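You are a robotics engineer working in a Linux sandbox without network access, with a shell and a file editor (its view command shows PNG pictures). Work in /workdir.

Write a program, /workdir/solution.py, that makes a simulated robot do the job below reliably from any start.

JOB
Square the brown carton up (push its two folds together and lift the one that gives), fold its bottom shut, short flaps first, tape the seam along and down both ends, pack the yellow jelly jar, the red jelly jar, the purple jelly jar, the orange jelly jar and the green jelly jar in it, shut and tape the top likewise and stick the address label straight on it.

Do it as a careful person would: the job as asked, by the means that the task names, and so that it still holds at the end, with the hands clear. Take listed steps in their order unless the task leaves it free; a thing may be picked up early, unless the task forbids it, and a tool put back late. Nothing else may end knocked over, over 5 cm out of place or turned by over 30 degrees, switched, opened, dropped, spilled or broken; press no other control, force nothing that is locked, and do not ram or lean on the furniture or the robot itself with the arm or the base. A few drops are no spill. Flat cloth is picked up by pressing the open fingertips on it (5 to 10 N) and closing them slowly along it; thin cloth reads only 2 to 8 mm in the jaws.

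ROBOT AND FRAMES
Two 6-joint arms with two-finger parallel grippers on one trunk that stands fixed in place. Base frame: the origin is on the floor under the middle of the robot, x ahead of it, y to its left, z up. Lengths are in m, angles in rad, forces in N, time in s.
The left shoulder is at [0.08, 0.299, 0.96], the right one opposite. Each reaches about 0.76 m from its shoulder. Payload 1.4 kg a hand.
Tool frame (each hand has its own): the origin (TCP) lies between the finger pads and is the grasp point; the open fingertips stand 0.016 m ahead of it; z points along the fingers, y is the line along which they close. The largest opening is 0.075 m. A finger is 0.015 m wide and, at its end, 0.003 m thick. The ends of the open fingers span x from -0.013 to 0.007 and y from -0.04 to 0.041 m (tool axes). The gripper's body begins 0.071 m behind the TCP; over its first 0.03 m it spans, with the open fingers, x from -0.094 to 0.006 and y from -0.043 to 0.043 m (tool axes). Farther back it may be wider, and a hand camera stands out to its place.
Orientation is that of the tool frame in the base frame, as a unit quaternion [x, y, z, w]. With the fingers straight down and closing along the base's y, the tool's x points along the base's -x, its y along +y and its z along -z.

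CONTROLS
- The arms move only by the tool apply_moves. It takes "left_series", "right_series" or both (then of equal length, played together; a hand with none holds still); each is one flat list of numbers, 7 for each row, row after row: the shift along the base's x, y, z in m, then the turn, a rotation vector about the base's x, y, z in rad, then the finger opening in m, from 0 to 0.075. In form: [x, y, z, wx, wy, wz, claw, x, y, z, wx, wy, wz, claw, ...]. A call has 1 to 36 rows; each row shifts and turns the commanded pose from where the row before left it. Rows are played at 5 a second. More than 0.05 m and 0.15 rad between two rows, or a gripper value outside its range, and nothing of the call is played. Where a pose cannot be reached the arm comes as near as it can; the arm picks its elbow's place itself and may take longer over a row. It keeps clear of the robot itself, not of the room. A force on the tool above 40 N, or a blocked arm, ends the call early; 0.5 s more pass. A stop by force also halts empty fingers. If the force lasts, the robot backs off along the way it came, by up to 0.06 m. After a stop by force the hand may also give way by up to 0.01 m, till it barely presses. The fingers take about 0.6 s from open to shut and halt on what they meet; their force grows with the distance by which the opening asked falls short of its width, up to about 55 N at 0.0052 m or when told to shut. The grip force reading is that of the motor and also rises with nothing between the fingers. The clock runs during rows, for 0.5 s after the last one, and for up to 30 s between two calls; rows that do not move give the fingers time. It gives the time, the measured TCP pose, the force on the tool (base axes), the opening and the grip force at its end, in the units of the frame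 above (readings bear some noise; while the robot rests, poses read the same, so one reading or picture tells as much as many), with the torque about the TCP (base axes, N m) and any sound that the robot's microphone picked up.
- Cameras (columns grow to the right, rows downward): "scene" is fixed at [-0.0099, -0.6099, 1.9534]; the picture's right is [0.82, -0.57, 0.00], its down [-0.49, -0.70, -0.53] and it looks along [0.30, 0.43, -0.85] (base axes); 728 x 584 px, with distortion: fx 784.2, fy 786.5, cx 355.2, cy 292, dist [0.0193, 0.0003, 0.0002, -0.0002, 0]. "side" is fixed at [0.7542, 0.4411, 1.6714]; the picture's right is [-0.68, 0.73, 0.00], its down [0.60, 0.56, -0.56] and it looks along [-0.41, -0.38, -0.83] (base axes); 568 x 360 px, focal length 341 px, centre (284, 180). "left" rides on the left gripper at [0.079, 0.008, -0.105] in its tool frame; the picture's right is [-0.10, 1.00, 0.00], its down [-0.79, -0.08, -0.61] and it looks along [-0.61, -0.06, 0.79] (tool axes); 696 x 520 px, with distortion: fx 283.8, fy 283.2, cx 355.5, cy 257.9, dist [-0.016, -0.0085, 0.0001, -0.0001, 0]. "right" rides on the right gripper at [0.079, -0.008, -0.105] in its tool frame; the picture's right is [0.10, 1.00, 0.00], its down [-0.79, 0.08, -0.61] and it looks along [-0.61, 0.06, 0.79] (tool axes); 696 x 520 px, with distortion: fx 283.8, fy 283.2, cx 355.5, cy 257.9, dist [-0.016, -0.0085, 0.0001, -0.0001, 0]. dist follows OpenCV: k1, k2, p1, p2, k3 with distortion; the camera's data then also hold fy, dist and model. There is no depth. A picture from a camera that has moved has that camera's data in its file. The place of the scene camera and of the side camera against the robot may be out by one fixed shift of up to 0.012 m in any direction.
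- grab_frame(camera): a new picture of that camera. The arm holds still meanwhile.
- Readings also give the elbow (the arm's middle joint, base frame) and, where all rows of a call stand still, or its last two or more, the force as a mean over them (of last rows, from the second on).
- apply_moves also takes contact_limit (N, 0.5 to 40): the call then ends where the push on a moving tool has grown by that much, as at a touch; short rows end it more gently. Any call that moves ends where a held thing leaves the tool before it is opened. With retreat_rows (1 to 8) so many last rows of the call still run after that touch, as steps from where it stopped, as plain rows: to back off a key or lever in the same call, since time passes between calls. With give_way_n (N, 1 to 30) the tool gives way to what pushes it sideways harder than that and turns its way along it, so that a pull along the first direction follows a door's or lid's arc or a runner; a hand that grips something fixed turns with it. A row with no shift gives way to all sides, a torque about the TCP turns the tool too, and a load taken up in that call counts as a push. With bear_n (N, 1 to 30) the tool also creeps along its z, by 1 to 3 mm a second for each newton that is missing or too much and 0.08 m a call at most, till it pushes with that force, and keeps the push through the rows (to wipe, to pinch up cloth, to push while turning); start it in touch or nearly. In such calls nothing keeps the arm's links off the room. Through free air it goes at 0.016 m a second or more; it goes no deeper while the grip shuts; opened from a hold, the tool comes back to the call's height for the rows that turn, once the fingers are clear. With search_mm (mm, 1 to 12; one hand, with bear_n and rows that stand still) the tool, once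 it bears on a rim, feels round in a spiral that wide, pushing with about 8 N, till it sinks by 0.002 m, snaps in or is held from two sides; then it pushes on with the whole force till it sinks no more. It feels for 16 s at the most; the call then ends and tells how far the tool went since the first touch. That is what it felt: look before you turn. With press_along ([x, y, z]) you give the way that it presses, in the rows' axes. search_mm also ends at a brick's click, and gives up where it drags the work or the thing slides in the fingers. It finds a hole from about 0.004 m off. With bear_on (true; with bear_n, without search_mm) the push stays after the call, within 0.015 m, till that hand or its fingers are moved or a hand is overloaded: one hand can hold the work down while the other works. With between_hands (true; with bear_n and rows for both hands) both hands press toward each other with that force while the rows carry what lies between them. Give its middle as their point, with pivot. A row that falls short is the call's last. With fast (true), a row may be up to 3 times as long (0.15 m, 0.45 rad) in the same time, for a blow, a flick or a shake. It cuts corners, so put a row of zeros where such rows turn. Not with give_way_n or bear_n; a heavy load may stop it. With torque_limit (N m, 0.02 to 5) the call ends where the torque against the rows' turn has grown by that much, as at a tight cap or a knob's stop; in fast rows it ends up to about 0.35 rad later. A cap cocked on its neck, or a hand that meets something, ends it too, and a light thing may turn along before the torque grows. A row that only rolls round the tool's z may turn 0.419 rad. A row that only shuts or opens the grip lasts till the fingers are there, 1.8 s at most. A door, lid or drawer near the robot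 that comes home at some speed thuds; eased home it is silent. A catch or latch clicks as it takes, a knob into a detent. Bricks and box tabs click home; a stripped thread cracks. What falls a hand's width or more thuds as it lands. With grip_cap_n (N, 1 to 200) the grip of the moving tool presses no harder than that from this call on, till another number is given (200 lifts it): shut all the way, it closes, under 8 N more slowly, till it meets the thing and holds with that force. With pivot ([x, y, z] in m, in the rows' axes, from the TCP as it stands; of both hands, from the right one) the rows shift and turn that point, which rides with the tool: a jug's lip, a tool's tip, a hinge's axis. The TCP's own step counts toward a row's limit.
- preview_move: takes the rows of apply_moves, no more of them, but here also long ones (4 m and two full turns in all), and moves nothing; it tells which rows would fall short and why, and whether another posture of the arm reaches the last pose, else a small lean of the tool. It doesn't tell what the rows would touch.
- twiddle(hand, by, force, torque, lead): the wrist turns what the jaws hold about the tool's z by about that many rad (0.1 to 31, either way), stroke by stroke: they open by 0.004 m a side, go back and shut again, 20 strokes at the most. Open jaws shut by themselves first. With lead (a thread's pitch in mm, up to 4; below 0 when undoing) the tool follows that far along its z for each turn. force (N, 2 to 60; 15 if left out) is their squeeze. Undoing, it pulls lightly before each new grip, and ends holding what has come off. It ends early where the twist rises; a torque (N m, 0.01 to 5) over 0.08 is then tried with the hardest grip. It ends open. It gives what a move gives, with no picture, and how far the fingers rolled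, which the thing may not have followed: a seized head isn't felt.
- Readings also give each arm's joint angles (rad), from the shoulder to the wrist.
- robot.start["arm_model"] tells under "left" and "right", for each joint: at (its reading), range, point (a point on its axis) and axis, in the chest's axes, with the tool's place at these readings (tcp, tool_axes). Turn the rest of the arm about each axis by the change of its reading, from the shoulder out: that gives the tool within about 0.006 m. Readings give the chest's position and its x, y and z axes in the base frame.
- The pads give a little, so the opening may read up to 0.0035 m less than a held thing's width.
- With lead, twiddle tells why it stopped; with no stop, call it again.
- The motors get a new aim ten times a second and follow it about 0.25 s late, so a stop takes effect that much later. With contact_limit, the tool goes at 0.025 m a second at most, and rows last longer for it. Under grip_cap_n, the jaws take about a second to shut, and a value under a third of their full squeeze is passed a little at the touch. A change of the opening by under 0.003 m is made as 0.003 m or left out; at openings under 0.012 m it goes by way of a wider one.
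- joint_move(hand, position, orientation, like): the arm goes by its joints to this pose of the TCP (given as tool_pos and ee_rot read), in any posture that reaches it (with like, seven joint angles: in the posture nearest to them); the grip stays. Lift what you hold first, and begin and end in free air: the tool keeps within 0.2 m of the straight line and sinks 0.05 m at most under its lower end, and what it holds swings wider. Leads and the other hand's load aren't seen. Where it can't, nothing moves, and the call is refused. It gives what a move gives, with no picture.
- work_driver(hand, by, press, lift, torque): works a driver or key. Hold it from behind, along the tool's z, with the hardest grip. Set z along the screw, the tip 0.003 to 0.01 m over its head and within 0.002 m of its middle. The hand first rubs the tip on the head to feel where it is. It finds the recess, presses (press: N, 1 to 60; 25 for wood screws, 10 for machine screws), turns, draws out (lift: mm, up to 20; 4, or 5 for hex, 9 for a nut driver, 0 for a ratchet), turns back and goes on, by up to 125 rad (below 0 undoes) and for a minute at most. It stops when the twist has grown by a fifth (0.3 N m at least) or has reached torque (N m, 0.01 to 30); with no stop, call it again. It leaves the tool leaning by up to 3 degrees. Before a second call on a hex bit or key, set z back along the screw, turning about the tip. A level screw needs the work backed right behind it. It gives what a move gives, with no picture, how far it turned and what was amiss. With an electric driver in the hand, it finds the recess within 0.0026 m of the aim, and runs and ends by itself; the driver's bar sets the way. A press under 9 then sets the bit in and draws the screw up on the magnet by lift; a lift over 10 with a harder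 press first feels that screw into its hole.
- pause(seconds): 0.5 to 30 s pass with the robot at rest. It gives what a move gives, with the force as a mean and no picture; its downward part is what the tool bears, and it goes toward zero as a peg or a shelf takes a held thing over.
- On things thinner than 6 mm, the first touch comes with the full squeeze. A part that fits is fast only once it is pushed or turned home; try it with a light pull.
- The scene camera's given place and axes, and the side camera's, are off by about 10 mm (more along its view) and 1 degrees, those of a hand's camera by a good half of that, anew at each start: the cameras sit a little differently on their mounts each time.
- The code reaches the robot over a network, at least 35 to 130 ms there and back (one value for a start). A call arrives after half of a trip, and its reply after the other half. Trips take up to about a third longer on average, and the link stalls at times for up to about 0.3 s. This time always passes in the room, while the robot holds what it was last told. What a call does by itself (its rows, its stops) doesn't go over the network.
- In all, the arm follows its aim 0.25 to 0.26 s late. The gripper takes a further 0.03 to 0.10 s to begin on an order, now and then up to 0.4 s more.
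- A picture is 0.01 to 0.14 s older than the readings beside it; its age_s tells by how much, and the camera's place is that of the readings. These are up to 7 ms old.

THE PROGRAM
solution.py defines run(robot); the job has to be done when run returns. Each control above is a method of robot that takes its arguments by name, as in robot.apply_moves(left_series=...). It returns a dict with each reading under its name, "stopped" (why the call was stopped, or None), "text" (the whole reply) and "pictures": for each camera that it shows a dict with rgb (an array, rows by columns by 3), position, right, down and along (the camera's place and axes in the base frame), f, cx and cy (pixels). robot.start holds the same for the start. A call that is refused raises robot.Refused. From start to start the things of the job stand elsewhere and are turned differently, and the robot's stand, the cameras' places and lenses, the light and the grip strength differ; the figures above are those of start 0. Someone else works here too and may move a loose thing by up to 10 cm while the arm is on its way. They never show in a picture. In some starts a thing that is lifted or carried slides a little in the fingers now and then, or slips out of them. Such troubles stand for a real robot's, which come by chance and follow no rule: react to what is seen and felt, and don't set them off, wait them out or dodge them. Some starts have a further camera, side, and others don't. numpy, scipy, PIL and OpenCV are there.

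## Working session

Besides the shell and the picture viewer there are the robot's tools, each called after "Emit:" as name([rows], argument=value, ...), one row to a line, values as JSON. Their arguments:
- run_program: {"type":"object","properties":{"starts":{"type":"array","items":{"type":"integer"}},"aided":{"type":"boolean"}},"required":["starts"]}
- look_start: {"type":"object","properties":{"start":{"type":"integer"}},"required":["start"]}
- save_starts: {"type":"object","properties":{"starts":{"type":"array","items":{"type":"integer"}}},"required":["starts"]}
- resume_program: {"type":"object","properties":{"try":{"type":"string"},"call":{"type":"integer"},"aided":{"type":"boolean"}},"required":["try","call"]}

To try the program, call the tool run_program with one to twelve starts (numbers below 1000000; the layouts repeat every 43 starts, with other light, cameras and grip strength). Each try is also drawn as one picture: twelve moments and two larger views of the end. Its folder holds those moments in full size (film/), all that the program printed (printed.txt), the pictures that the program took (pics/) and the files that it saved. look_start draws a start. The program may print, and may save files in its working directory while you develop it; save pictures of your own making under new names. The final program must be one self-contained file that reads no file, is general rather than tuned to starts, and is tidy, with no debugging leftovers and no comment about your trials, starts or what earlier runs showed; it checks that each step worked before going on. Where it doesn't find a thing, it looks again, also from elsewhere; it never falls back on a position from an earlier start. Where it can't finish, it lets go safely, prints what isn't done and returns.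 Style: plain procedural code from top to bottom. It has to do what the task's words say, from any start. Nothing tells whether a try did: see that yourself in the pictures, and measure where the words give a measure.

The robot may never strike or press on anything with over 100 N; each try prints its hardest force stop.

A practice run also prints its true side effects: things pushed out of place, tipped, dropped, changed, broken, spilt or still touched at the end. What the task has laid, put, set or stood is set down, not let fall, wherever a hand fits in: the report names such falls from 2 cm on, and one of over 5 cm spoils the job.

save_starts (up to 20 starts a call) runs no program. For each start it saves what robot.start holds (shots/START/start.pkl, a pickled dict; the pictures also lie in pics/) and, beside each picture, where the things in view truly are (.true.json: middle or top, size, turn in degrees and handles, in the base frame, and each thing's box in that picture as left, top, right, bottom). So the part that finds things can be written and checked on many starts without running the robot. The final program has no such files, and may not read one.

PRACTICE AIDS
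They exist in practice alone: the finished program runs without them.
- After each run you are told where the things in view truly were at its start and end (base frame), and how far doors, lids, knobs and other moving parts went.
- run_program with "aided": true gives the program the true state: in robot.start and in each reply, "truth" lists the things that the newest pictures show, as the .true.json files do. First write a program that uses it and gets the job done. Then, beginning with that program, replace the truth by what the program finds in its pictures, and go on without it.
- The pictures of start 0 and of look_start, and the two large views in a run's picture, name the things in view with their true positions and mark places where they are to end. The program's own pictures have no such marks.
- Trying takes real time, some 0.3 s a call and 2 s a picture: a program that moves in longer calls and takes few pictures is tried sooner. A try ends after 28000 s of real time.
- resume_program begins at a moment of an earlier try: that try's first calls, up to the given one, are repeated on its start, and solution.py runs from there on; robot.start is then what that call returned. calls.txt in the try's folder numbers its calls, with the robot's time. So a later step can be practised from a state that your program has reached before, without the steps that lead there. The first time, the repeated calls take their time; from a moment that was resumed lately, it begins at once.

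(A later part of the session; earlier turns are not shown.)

View /workdir/v/m.png

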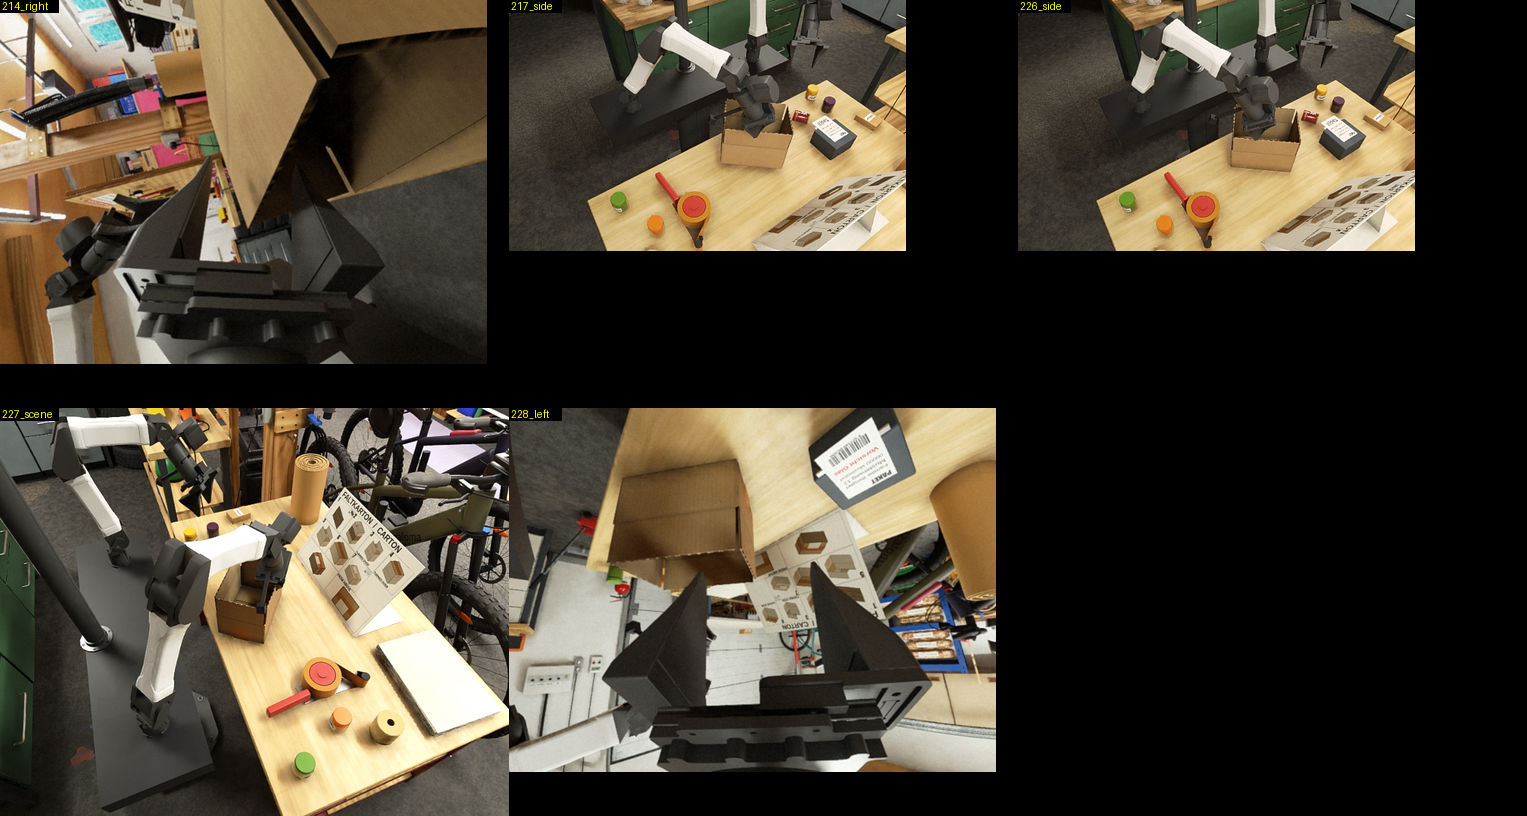

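```bash
cd /workdir; cat src/a_base.py; cat src/b_motion.py
```

```text
from types import SimpleNamespace

import cv2
import numpy as np
from scipy import ndimage
from scipy.linalg import block_diag
from scipy.optimize import least_squares
from scipy.sparse import coo_matrix
from scipy.sparse.csgraph import connected_components
from scipy.spatial.distance import cdist
from scipy.spatial.transform import Rotation

LEFT, RIGHT = "left", "right"
HANDS = (LEFT, RIGHT)
SIDE, OTHER = {LEFT: 1.0, RIGHT: -1.0}, {LEFT: RIGHT, RIGHT: LEFT}
EX, EY, EZ = np.eye(3)
rad = np.radians


# ---------------------------------------------------------------- small geometry

def vec(*values):
    return np.array(values, float)


def unit(v):
    return np.asarray(v, float) / np.linalg.norm(v)


def turn(rotvec):
    return Rotation.from_rotvec(rotvec).as_matrix()


def rotvec(R):
    return Rotation.from_matrix(R).as_rotvec()


def rot_x(a):
    c, s = np.cos(a), np.sin(a)
    return np.array([[1, 0, 0], [0, c, -s], [0, s, c]])


def rot_y(a):
    c, s = np.cos(a), np.sin(a)
    return np.array([[c, 0, s], [0, 1, 0], [-s, 0, c]])


def rot_z(a):
    c, s = np.cos(a), np.sin(a)
    return np.array([[c, -s, 0], [s, c, 0], [0, 0, 1]])


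def tool_axes(z, x):
    """Tool orientation with the fingers along z and the camera's side toward x."""
    z = unit(z)
    x = unit(np.asarray(x, float) - z * np.dot(x, z))
    return np.column_stack([x, np.cross(z, x), z])


def pointing(yaw=0.0, tilt=0.0, roll=0.0):
    """Fingers down, tilted outward along the heading yaw, then rolled (degrees)."""
    return rot_z(rad(yaw)) @ rot_y(-rad(tilt)) @ np.diag([-1.0, 1.0, -1.0]) @ rot_z(-rad(roll))


# ---------------------------------------------------------------- arm kinematics
# Joints: base yaw, shoulder, elbow, wrist pitch, wrist yaw, roll.

ARM_BASE = {LEFT: vec(0.06, 0.3, 0.96), RIGHT: vec(0.06, -0.3, 0.96)}
SHOULDER, UPPER_ARM, FOREARM, WRIST = 0.02, 0.264, vec(0.245, 0, 0.06), 0.074
WRIST_TO_TCP = vec(0.044, 0, 0.1663)
TOOL_AT_ZERO = rot_y(np.pi / 2)
JOINT_LOW = vec(-2.5, -1.536, 0.035, -1.536, -1.536, -2.059)
JOINT_HIGH = vec(2.5, 2.059, 3.054, 1.536, 1.536, 2.059)
BACKLASH = rad([0.135, 0, 0, 0, 0.03, 0.035])
STIFFNESS = vec(80, 80, 80, 10, 10, 10)
FLEX = rad([0.03, 0.03, 0.025, 0.25, 0.65, 0.3])
WIDE, TIP, NO_PUSH, NO_LOAD = 0.075, vec(0, 0, 0.016), np.zeros(6), (0.0, np.zeros(3))


def links(hand, q):
    """Shoulder, elbow and wrist with the axes of the links that follow them, then the tool's pose."""
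    A = rot_z(q[0])
    shoulder, upper = ARM_BASE[hand] + A[:, 0] * SHOULDER, A @ rot_y(q[1])
    elbow, fore = shoulder + upper[:, 2] * UPPER_ARM, upper @ rot_y(q[2] - np.pi / 2)
    wrist, last = elbow + fore @ FOREARM, fore @ rot_y(q[3])
    R = last @ rot_z(q[4]) @ rot_x(q[5]) @ TOOL_AT_ZERO
    return (shoulder, upper), (elbow, fore), (wrist, last), (wrist + last[:, 0] * WRIST + R @ WRIST_TO_TCP, R)


def forward(hand, q):
    return links(hand, q)[3]


def inverse(hand, p, R):
    """Joint angles for a pose, and by how much the arm could still stretch."""
    w = p - R @ WRIST_TO_TCP - ARM_BASE[hand]
    yaw = np.arctan2(w[1], w[0])
    M = rot_z(-yaw) @ R @ TOOL_AT_ZERO.T
    side = np.arcsin(np.clip(M[1, 0], -1, 1))
    pitch = (np.arctan2(-M[2, 0], M[0, 0]) + np.pi / 2) % (2 * np.pi) - np.pi / 2
    N = (rot_y(pitch) @ rot_z(side)).T @ M
    out = np.hypot(w[0], w[1]) - WRIST * np.cos(pitch) - SHOULDER
    up = w[2] + WRIST * np.sin(pitch)
    a, b, d = UPPER_ARM, np.linalg.norm(FOREARM), np.hypot(out, up)
    shoulder = np.pi / 2 - np.arctan2(up, out) - np.arccos(np.clip((a * a + d * d - b * b) / (2 * a * d), -1, 1))
    elbow = np.arccos(np.clip((d * d - a * a - b * b) / (2 * a * b), -1, 1)) + np.arctan2(FOREARM[2], FOREARM[0])
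    q = vec(yaw, shoulder, elbow, pitch - shoulder - elbow + np.pi / 2, side, np.arctan2(N[2, 1], N[1, 1]))
    return q, a + b - d


def joint_readings(hand, reply):
    j, s = reply[hand + "_joint angles"], SIDE[hand]
    return vec(-s * j[0], j[1], j[3], j[4], s * (j[5] - np.pi / 2), -s * j[6])


def sag(q):
    """How far the links hang behind their motors under the arm's own weight."""
    forearm = q[1] + q[2] - np.pi / 2
    pitch = forearm + q[3]
    on_yaw = -0.48 * np.sin(pitch) * np.sin(q[4])
    on_pitch = np.cos(pitch) * (1.14 + 0.48 * np.cos(q[4]))
    on_elbow = on_pitch + 20.3 * (rot_y(forearm) @ FOREARM)[0]
    on_shoulder = on_elbow + 8.5 * np.sin(q[1])
    return rad([0, 0.3 + 0.03 * on_shoulder, 0.15 + 0.025 * on_elbow, 0.25 * on_pitch + 0.15 * np.tanh(on_pitch / 0.03),
                0.65 * on_yaw + 0.06 * np.tanh(on_yaw / 0.03), 0])


# ---------------------------------------------------------------- cameras

def lens(picture):
    K = np.array([[picture["f"], 0, picture["cx"]], [0, picture.get("fy", picture["f"]), picture["cy"]], [0, 0, 1]])
    return K, np.array(picture.get("dist", np.zeros(5)), float)


def camera_axes(picture):
    return Rotation.from_matrix(np.column_stack([picture["right"], picture["down"], picture["along"]])).as_matrix()


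def normalised(picture, pixels):
    K, dist = lens(picture)
    xy = cv2.undistortPoints(np.asarray(pixels, float).reshape(-1, 1, 2), K, dist).reshape(-1, 2)
    return np.column_stack([xy, np.ones(len(xy))])


def features(picture):
    grey = cv2.createCLAHE(2.0, (6, 6)).apply(cv2.cvtColor(picture["rgb"], cv2.COLOR_RGB2GRAY))
    mask = np.full(grey.shape, 255, np.uint8)
    fingers = np.array([[-105, -55], [-55, -55], [-60, 100], [50, 100], [45, -55], [95, -55],
                        [235, 110], [205, 400], [-235, 400], [-255, 110]])
    cv2.fillPoly(mask, [(fingers * picture["f"] / 284 + [picture["cx"], picture["cy"]]).astype(np.int32)], 0)
    points, descriptors = cv2.SIFT_create(1800, contrastThreshold=0.02).detectAndCompute(grey, mask)
    if len(points) < 10:
        return np.zeros((0, 3)), np.zeros((0, 128), np.float32)
    return normalised(picture, [k.pt for k in points]), np.sqrt(descriptors / descriptors.sum(1, keepdims=True))


def matches(a, b):
    """Index pairs of the features that two pictures share and that fit one rigid motion."""
    if min(len(a[0]), len(b[0])) < 10:
        return []
    likeness = a[1] @ b[1].T
    rows, best = np.arange(len(likeness)), likeness.argmax(1)
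    mutual = likeness.argmax(0)[best] == rows
    first = likeness[rows, best].copy()
    likeness[rows, best] = 0
    keep = np.flatnonzero(mutual & (1 - first < 0.6 * (1 - likeness.max(1))))
    if len(keep) < 15:
        return []
    _, fits = cv2.findEssentialMat(a[0][keep, :2], b[0][best[keep], :2], np.eye(3), cv2.RANSAC, 0.999, 0.003, 400)
    if fits is None or fits.sum() < 12:
        return []
    return [(k, best[k]) for k in keep[fits[:, 0] > 0]]


def tracks(views):
    """For each feature seen in several views: its ray in each view, and which views show it."""
    found = [features(v) for v in views]
    first = np.cumsum([0] + [len(f[0]) for f in found])
    links = np.array([(first[i] + a, first[j] + b) for i in range(len(views)) for j in range(i)
                      for a, b in matches(found[i], found[j])], int).reshape(-1, 2)
    count, track = connected_components(coo_matrix((np.ones(len(links)), links.T), (first[-1], first[-1])), False)
    view = np.repeat(np.arange(len(views)), np.diff(first))
    rays, seen = np.ones((count, len(views), 3)), np.zeros((count, len(views)), int)
    rays[track, view] = np.vstack([f[0] for f in found])
    np.add.at(seen, (track, view), 1)
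    keep = (seen.max(1) == 1) & (seen.sum(1) >= 2)
    return rays[keep], seen[keep] > 0


def hand_camera_pose(view, errors):
    """True place and axes of a hand's camera, given that arm's twelve errors."""
    q = view["joints"]
    p, R = forward(view["hand"], q + sag(q) + view["slack"] + errors[:6])
    return p + R @ (view["mount"][0] + errors[6:9]), R @ turn(errors[9:12]) @ view["mount"][1]


def solve_errors(views):
    """Bundle adjustment: the joint offsets and camera mounts under which all shared features line up."""
    n = len(views)
    rays, seen = tracks(views)
    spread = np.r_[np.tile(np.r_[rad([2, 0.2, 0.2, 4, 4, 3]), [0.004] * 3, rad([0.5] * 3)], 2),
                   np.tile([0.0003] * 3 + [0.001] * 3, n)]

    def poses(x):
        out = [hand_camera_pose(v, x[:12] if v["hand"] == LEFT else x[12:24]) for v in views]
        own = x[24:].reshape(n, 6)
        return np.array([c for c, _ in out]) + own[:, :3], turn(own[:, 3:]) @ np.array([A for _, A in out])

    x = np.zeros(len(spread))
    for step, scale in enumerate(np.repeat([20, 8, 3, 1.5, 1.0, 0.7, 0.7], 4)):
        place, axes = poses(x)
        if step <= 16 and step % 4 == 0:
            d = np.einsum("nij,pnj->pni", axes, rays / np.linalg.norm(rays, axis=2, keepdims=True))
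            across = (np.eye(3) - d[..., None] * d[..., None, :]) * seen[..., None, None]
            points = np.linalg.solve(across.sum(1) + 1e-9 * np.eye(3), (across @ place[..., None]).sum(1))[..., 0]
        offset = points[:, None] - place
        local = np.einsum("nji,pnj->pni", axes, offset)
        depth = np.maximum(local[..., 2:], 0.05)
        miss = 284 * (local[..., :2] / depth - rays[..., :2])
        size = np.linalg.norm(miss, axis=2)
        ahead = ~(seen & (local[..., 2] < 0.08)).any(1, keepdims=True)
        w = seen * ahead / np.hypot(scale, size)
        by_point = 284 * (w[..., None] / depth)[..., None] * (
            axes.transpose(0, 2, 1)[:, :2] - (local[..., :2] / depth)[..., None] * axes[:, None, :, 2])
        by_pose = np.concatenate([-by_point, np.cross(by_point, offset[:, :, None])], 3)
        miss *= w[..., None]
        slack = np.linalg.inv(np.einsum("pnki,pnkj->pij", by_point, by_point) + 0.25 * np.eye(3))
        shared = np.einsum("pnki,pnkj->pnij", by_pose, by_point).reshape(len(rays), 6 * n, 3)
        pull = np.einsum("pnki,pnk->pi", by_point, miss)
        H = block_diag(*np.einsum("pnki,pnkj->nij", by_pose, by_pose)) - np.tensordot(shared @ slack, shared, ([0, 2], [0, 2]))
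        g = np.einsum("pnki,pnk->ni", by_pose, miss).ravel() - np.einsum("pai,pi->a", shared @ slack, pull)
        chain = np.eye(6 * n, len(x), 24)
        for k in range(24):
            p, A = poses(x + 1e-5 * (np.arange(len(x)) == k))
            chain[:, k] = np.column_stack([p - place, rotvec(A @ axes.transpose(0, 2, 1))]).ravel() / 1e-5
        H = chain.T @ H @ chain + np.diag(spread ** -2)
        dx = -np.linalg.solve(H, chain.T @ g + x / spread ** 2)
        x += dx
        points -= np.einsum("pij,pj->pi", slack, pull + np.einsum("pai,a->pi", shared, chain @ dx))
    fits = seen & ahead & (size < 1.0)
    return {LEFT: x[:12], RIGHT: x[12:24]}, np.linalg.inv(H)[:24, :24], points[fits.sum(1) >= 3]


# ---------------------------------------------------------------- moving the arms
# Poses are given as they truly are; the arm's errors are taken out on the way to the robot.

S = SimpleNamespace()


class Trouble(Exception):
    """A step did not work."""


def begin(robot):
    S.robot, S.reply = robot, robot.start
    S.errors = {h: np.zeros(12) for h in HANDS}
    S.joints = {h: joint_readings(h, S.reply) for h in HANDS}
    S.slack = {h: np.zeros(6) for h in HANDS}
    S.trim = {h: np.zeros(6) for h in HANDS}
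    S.load = {h: NO_LOAD for h in HANDS}
    S.held = {h: balls() for h in HANDS}
    S.aim = {h: (None, None, WIDE, NO_PUSH) for h in HANDS}
    S.command = {h: read_pose(h) for h in HANDS}
    S.aim = {h: (*where(h), min(opening(h), WIDE), NO_PUSH) for h in HANDS}


def call(name, **arguments):
    reply = getattr(S.robot, name)(**arguments)
    S.reply = {**S.reply, **reply} if name == "grab_frame" else reply
    for h in HANDS:
        q = joint_readings(h, S.reply)
        S.slack[h] = np.clip(S.slack[h] - (q - S.joints[h]), -BACKLASH, BACKLASH)
        S.joints[h] = q
    return reply


def read_pose(hand):
    return np.array(S.reply[hand + "_tool_pos"]), Rotation.from_quat(S.reply[hand + "_ee_rot"]).as_matrix()


def where(hand):
    q = S.joints[hand]
    return forward(hand, q + sag(q) + S.slack[hand] + S.errors[hand][:6] - FLEX * torques(hand, q, S.aim[hand][3]))


def opening(hand):
    return S.reply[hand + "_opening"]


def force(hand):
    return np.array(S.reply.get(hand + "_mean force", S.reply[hand + "_ft_force"]))


def motor_angles(hand, p, R):
    q, stretch = inverse(hand, p, R)
    return q - sag(q) - S.errors[hand][:6], stretch


def reserve(hand, p, R):
    """Least distance of any joint from its limit at this pose; below zero it is out of reach."""
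    q, stretch = motor_angles(hand, p, R)
    return min((q - JOINT_LOW).min(), (JOINT_HIGH - q).min(), 8 * stretch)


def jacobian(hand, q):
    """Motion of the fingertips and turn of the hand per joint."""
    p, R = forward(hand, q)
    moved = [forward(hand, q + 1e-5 * d) for d in np.eye(6)]
    return np.column_stack([np.r_[p1 - p + (R1 - R) @ TIP, rotvec(R1 @ R.T)] for p1, R1 in moved]) / 1e-5


def torques(hand, q, push):
    """What the joints exert to push with the fingertips and to bear the hand's load."""
    weight, middle = S.load[hand]
    lever = forward(hand, q)[1] @ (middle - TIP)
    return jacobian(hand, q).T @ (push + weight * np.r_[EZ, np.cross(lever, EZ)])


def command_for(hand, p, R, push):
    """The pose to command so that the soft arm rests at p, R while it exerts push."""
    q = motor_angles(hand, p, R)[0]
    if push.any() or S.load[hand][0]:
        q = q + torques(hand, q, push) * (1 / STIFFNESS + FLEX)
    return forward(hand, np.clip(q + S.trim[hand], JOINT_LOW, JOINT_HIGH))


def pose(hand, p=None, R=None, claw=None, push=None):
    """A waypoint; what is left out stays as the hand is aimed now."""
    if push is not None and len(push) == 3:
        push = np.r_[push, 0, 0, 0]
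    return tuple(old if new is None else new for old, new in zip(S.aim[hand], (p, R, claw, push)))


def blend(a, b, share):
    return a[0] + share * (b[0] - a[0]), turn(share * rotvec(b[1] @ a[1].T)) @ a[1]


def between(a, b, share):
    return *blend(a, b, share), b[2], a[3] + share * (b[3] - a[3])


def rows_along(paths, speed):
    """Rows for hands that pass their waypoints together, at speed m/s."""
    rows, last = {h: [] for h in paths}, {h: S.aim[h] for h in paths}
    for k in range(max(map(len, paths.values()))):
        goal = {h: path[min(k, len(path) - 1)] for h, path in paths.items()}
        count = max(max(np.linalg.norm(goal[h][0] - last[h][0]) / (speed / 5), np.linalg.norm(goal[h][3] - last[h][3]) / 3,
                        np.linalg.norm(rotvec(goal[h][1] @ last[h][1].T)) / min(0.13, 0.05 + speed / 2)) for h in paths)
        count = max(1, int(np.ceil(count - 1e-6)))
        for h in paths:
            rows[h] += [between(last[h], goal[h], (i + 1) / count) for i in range(count)]
        last = goal
    return rows


def swing(hand, goal, start=None):
    """Waypoints that take the arm to a pose by turning each joint evenly."""
    q0, q1 = (inverse(hand, *w[:2])[0] for w in (start or S.aim[hand], goal))
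    return [(*forward(hand, q), *goal[2:]) for q in np.linspace(q0, q1, 1 + max(1, int(abs(q1 - q0).max() / 0.25)))[1:]]


def play(rows, **options):
    """Plays the rows and tells why they were stopped, or None."""
    for first in range(0, len(next(iter(rows.values()))), 36):
        series, commands = {}, {}
        for h in rows:
            commands[h], numbers = [S.command[h]], []
            for p, R, claw, push in rows[h][first:first + 36]:
                (p0, R0), (p1, R1) = commands[h][-1], command_for(h, p, R, push)
                share = 1 / max(1, np.linalg.norm(p1 - p0) / 0.049, np.linalg.norm(rotvec(R1 @ R0.T)) / 0.148)
                shift, spin = share * (p1 - p0), share * rotvec(R1 @ R0.T)
                commands[h].append((p0 + shift, turn(spin) @ R0))
                numbers += [*shift, *spin, np.clip(claw, 0, WIDE)]
            series[h + "_series"] = [float(v) for v in numbers]
        stopped = call("apply_moves", **series, **options)["stopped"]
        for h in rows:
            aims = [S.aim[h]] + rows[h][first:first + 36]
            S.command[h], S.aim[h] = commands[h][-1], aims[-1]
            if stopped:
                places = np.array([c[0] for c in commands[h]])
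                along = np.linspace(0, len(places) - 1.001, 20 * len(places))
                fine = np.column_stack([np.interp(along, np.arange(len(places)), column) for column in places.T])
                k, share = divmod(along[np.linalg.norm(fine - read_pose(h)[0], axis=1).argmin()], 1)
                S.command[h] = blend(commands[h][int(k)], commands[h][int(k) + 1], share)
                S.aim[h] = between(aims[int(k)], aims[int(k) + 1], share)
        if stopped:
            return stopped
    return None


def move_both(paths, speed=0.2, **options):
    return play(rows_along(paths, speed), **options)


def move(hand, *path, speed=0.2, **options):
    return move_both({hand: path}, speed, **options)


def go(hand, p=None, R=None, claw=None, push=None, speed=0.2, **options):
    return move(hand, pose(hand, p, R, claw, push), speed=speed, **options)


def shift(hand, by, speed=0.2, **options):
    return go(hand, S.aim[hand][0] + by, speed=speed, **options)


def settle(*hands, within=0.0015):
    """Nudges the motors until friction no longer keeps the hands off their aims."""
    for _ in range(4):
        off = [h for h in hands if np.linalg.norm(where(h)[0] - S.aim[h][0]) > within]
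        if not off:
            return
        for h in off:
            miss = inverse(h, *S.aim[h][:2])[0] - inverse(h, *where(h))[0]
            S.trim[h] = np.clip(S.trim[h] + 0.8 * miss, -0.08, 0.08)
        move_both({h: [S.aim[h]] * 2 for h in off})


def anchor(hand):
    """In free air: makes the robot's commanded pose known again."""
    S.trim[hand] = np.zeros(6)
    S.command[hand] = p, R = command_for(hand, *S.aim[hand][:2], S.aim[hand][3])
    call("joint_move", hand=hand, position=p.tolist(), orientation=Rotation.from_matrix(R).as_quat().tolist())


def look(hand, picture=None):
    """A picture of a hand's camera with what is needed to place it."""
    view = dict(picture or call("grab_frame", camera=hand)["pictures"][hand])
    p, R = forward(hand, S.joints[hand])
    view.update(hand=hand, joints=S.joints[hand], slack=S.slack[hand],
                mount=(R.T @ (view["position"] - p), R.T @ camera_axes(view)))
    return place_view(view)


def place_view(view):
    view["place"], view["axes"] = hand_camera_pose(view, S.errors[view["hand"]])
    return view


# x, y, z of the left hand, its tilt outward, its lean and its roll; the right hand mirrors them.
SURVEY = [(0.29, 0.42, 1.00, -8, 0, -35), (0.29, 0.44, 0.95, 25, -15, 10), (0.43, 0.34, 1.04, 30, -15, -50),
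          (0.35, 0.24, 0.95, 35, -35, -90), (0.39, 0.15, 0.97, 10, -30, -70), (0.47, 0.20, 1.02, 27, -5, 80),
          (0.37, 0.27, 0.93, 25, -10, 70), (0.24, 0.23, 0.95, 50, 25, 80), (0.30, 0.22, 1.02, 5, 10, 0)]


def survey_pose(hand, x, y, z, tilt, lean, roll):
    s = SIDE[hand]
    R = rot_z(np.arctan2(s * (y - 0.3), x - 0.06)) @ rot_y(-rad(tilt)) @ rot_x(rad(s * lean)) @ pointing() @ rot_z(rad(s * roll))
    return vec(x, s * y, z), R, WIDE, NO_PUSH


def calibrate():
    """Looks over the table from many sides and learns the arms' errors from the pictures."""
    views = [look(h, S.robot.start["pictures"][h]) for h in HANDS]
    for entry in SURVEY:
        move_both({h: [survey_pose(h, *entry)] * 2 for h in HANDS})
        views += [look(h) for h in HANDS]
    S.errors, S.doubt, S.points = solve_errors(views)
    S.aim = {h: (*where(h), WIDE, NO_PUSH) for h in HANDS}
    return [place_view(v) for v in views]
```

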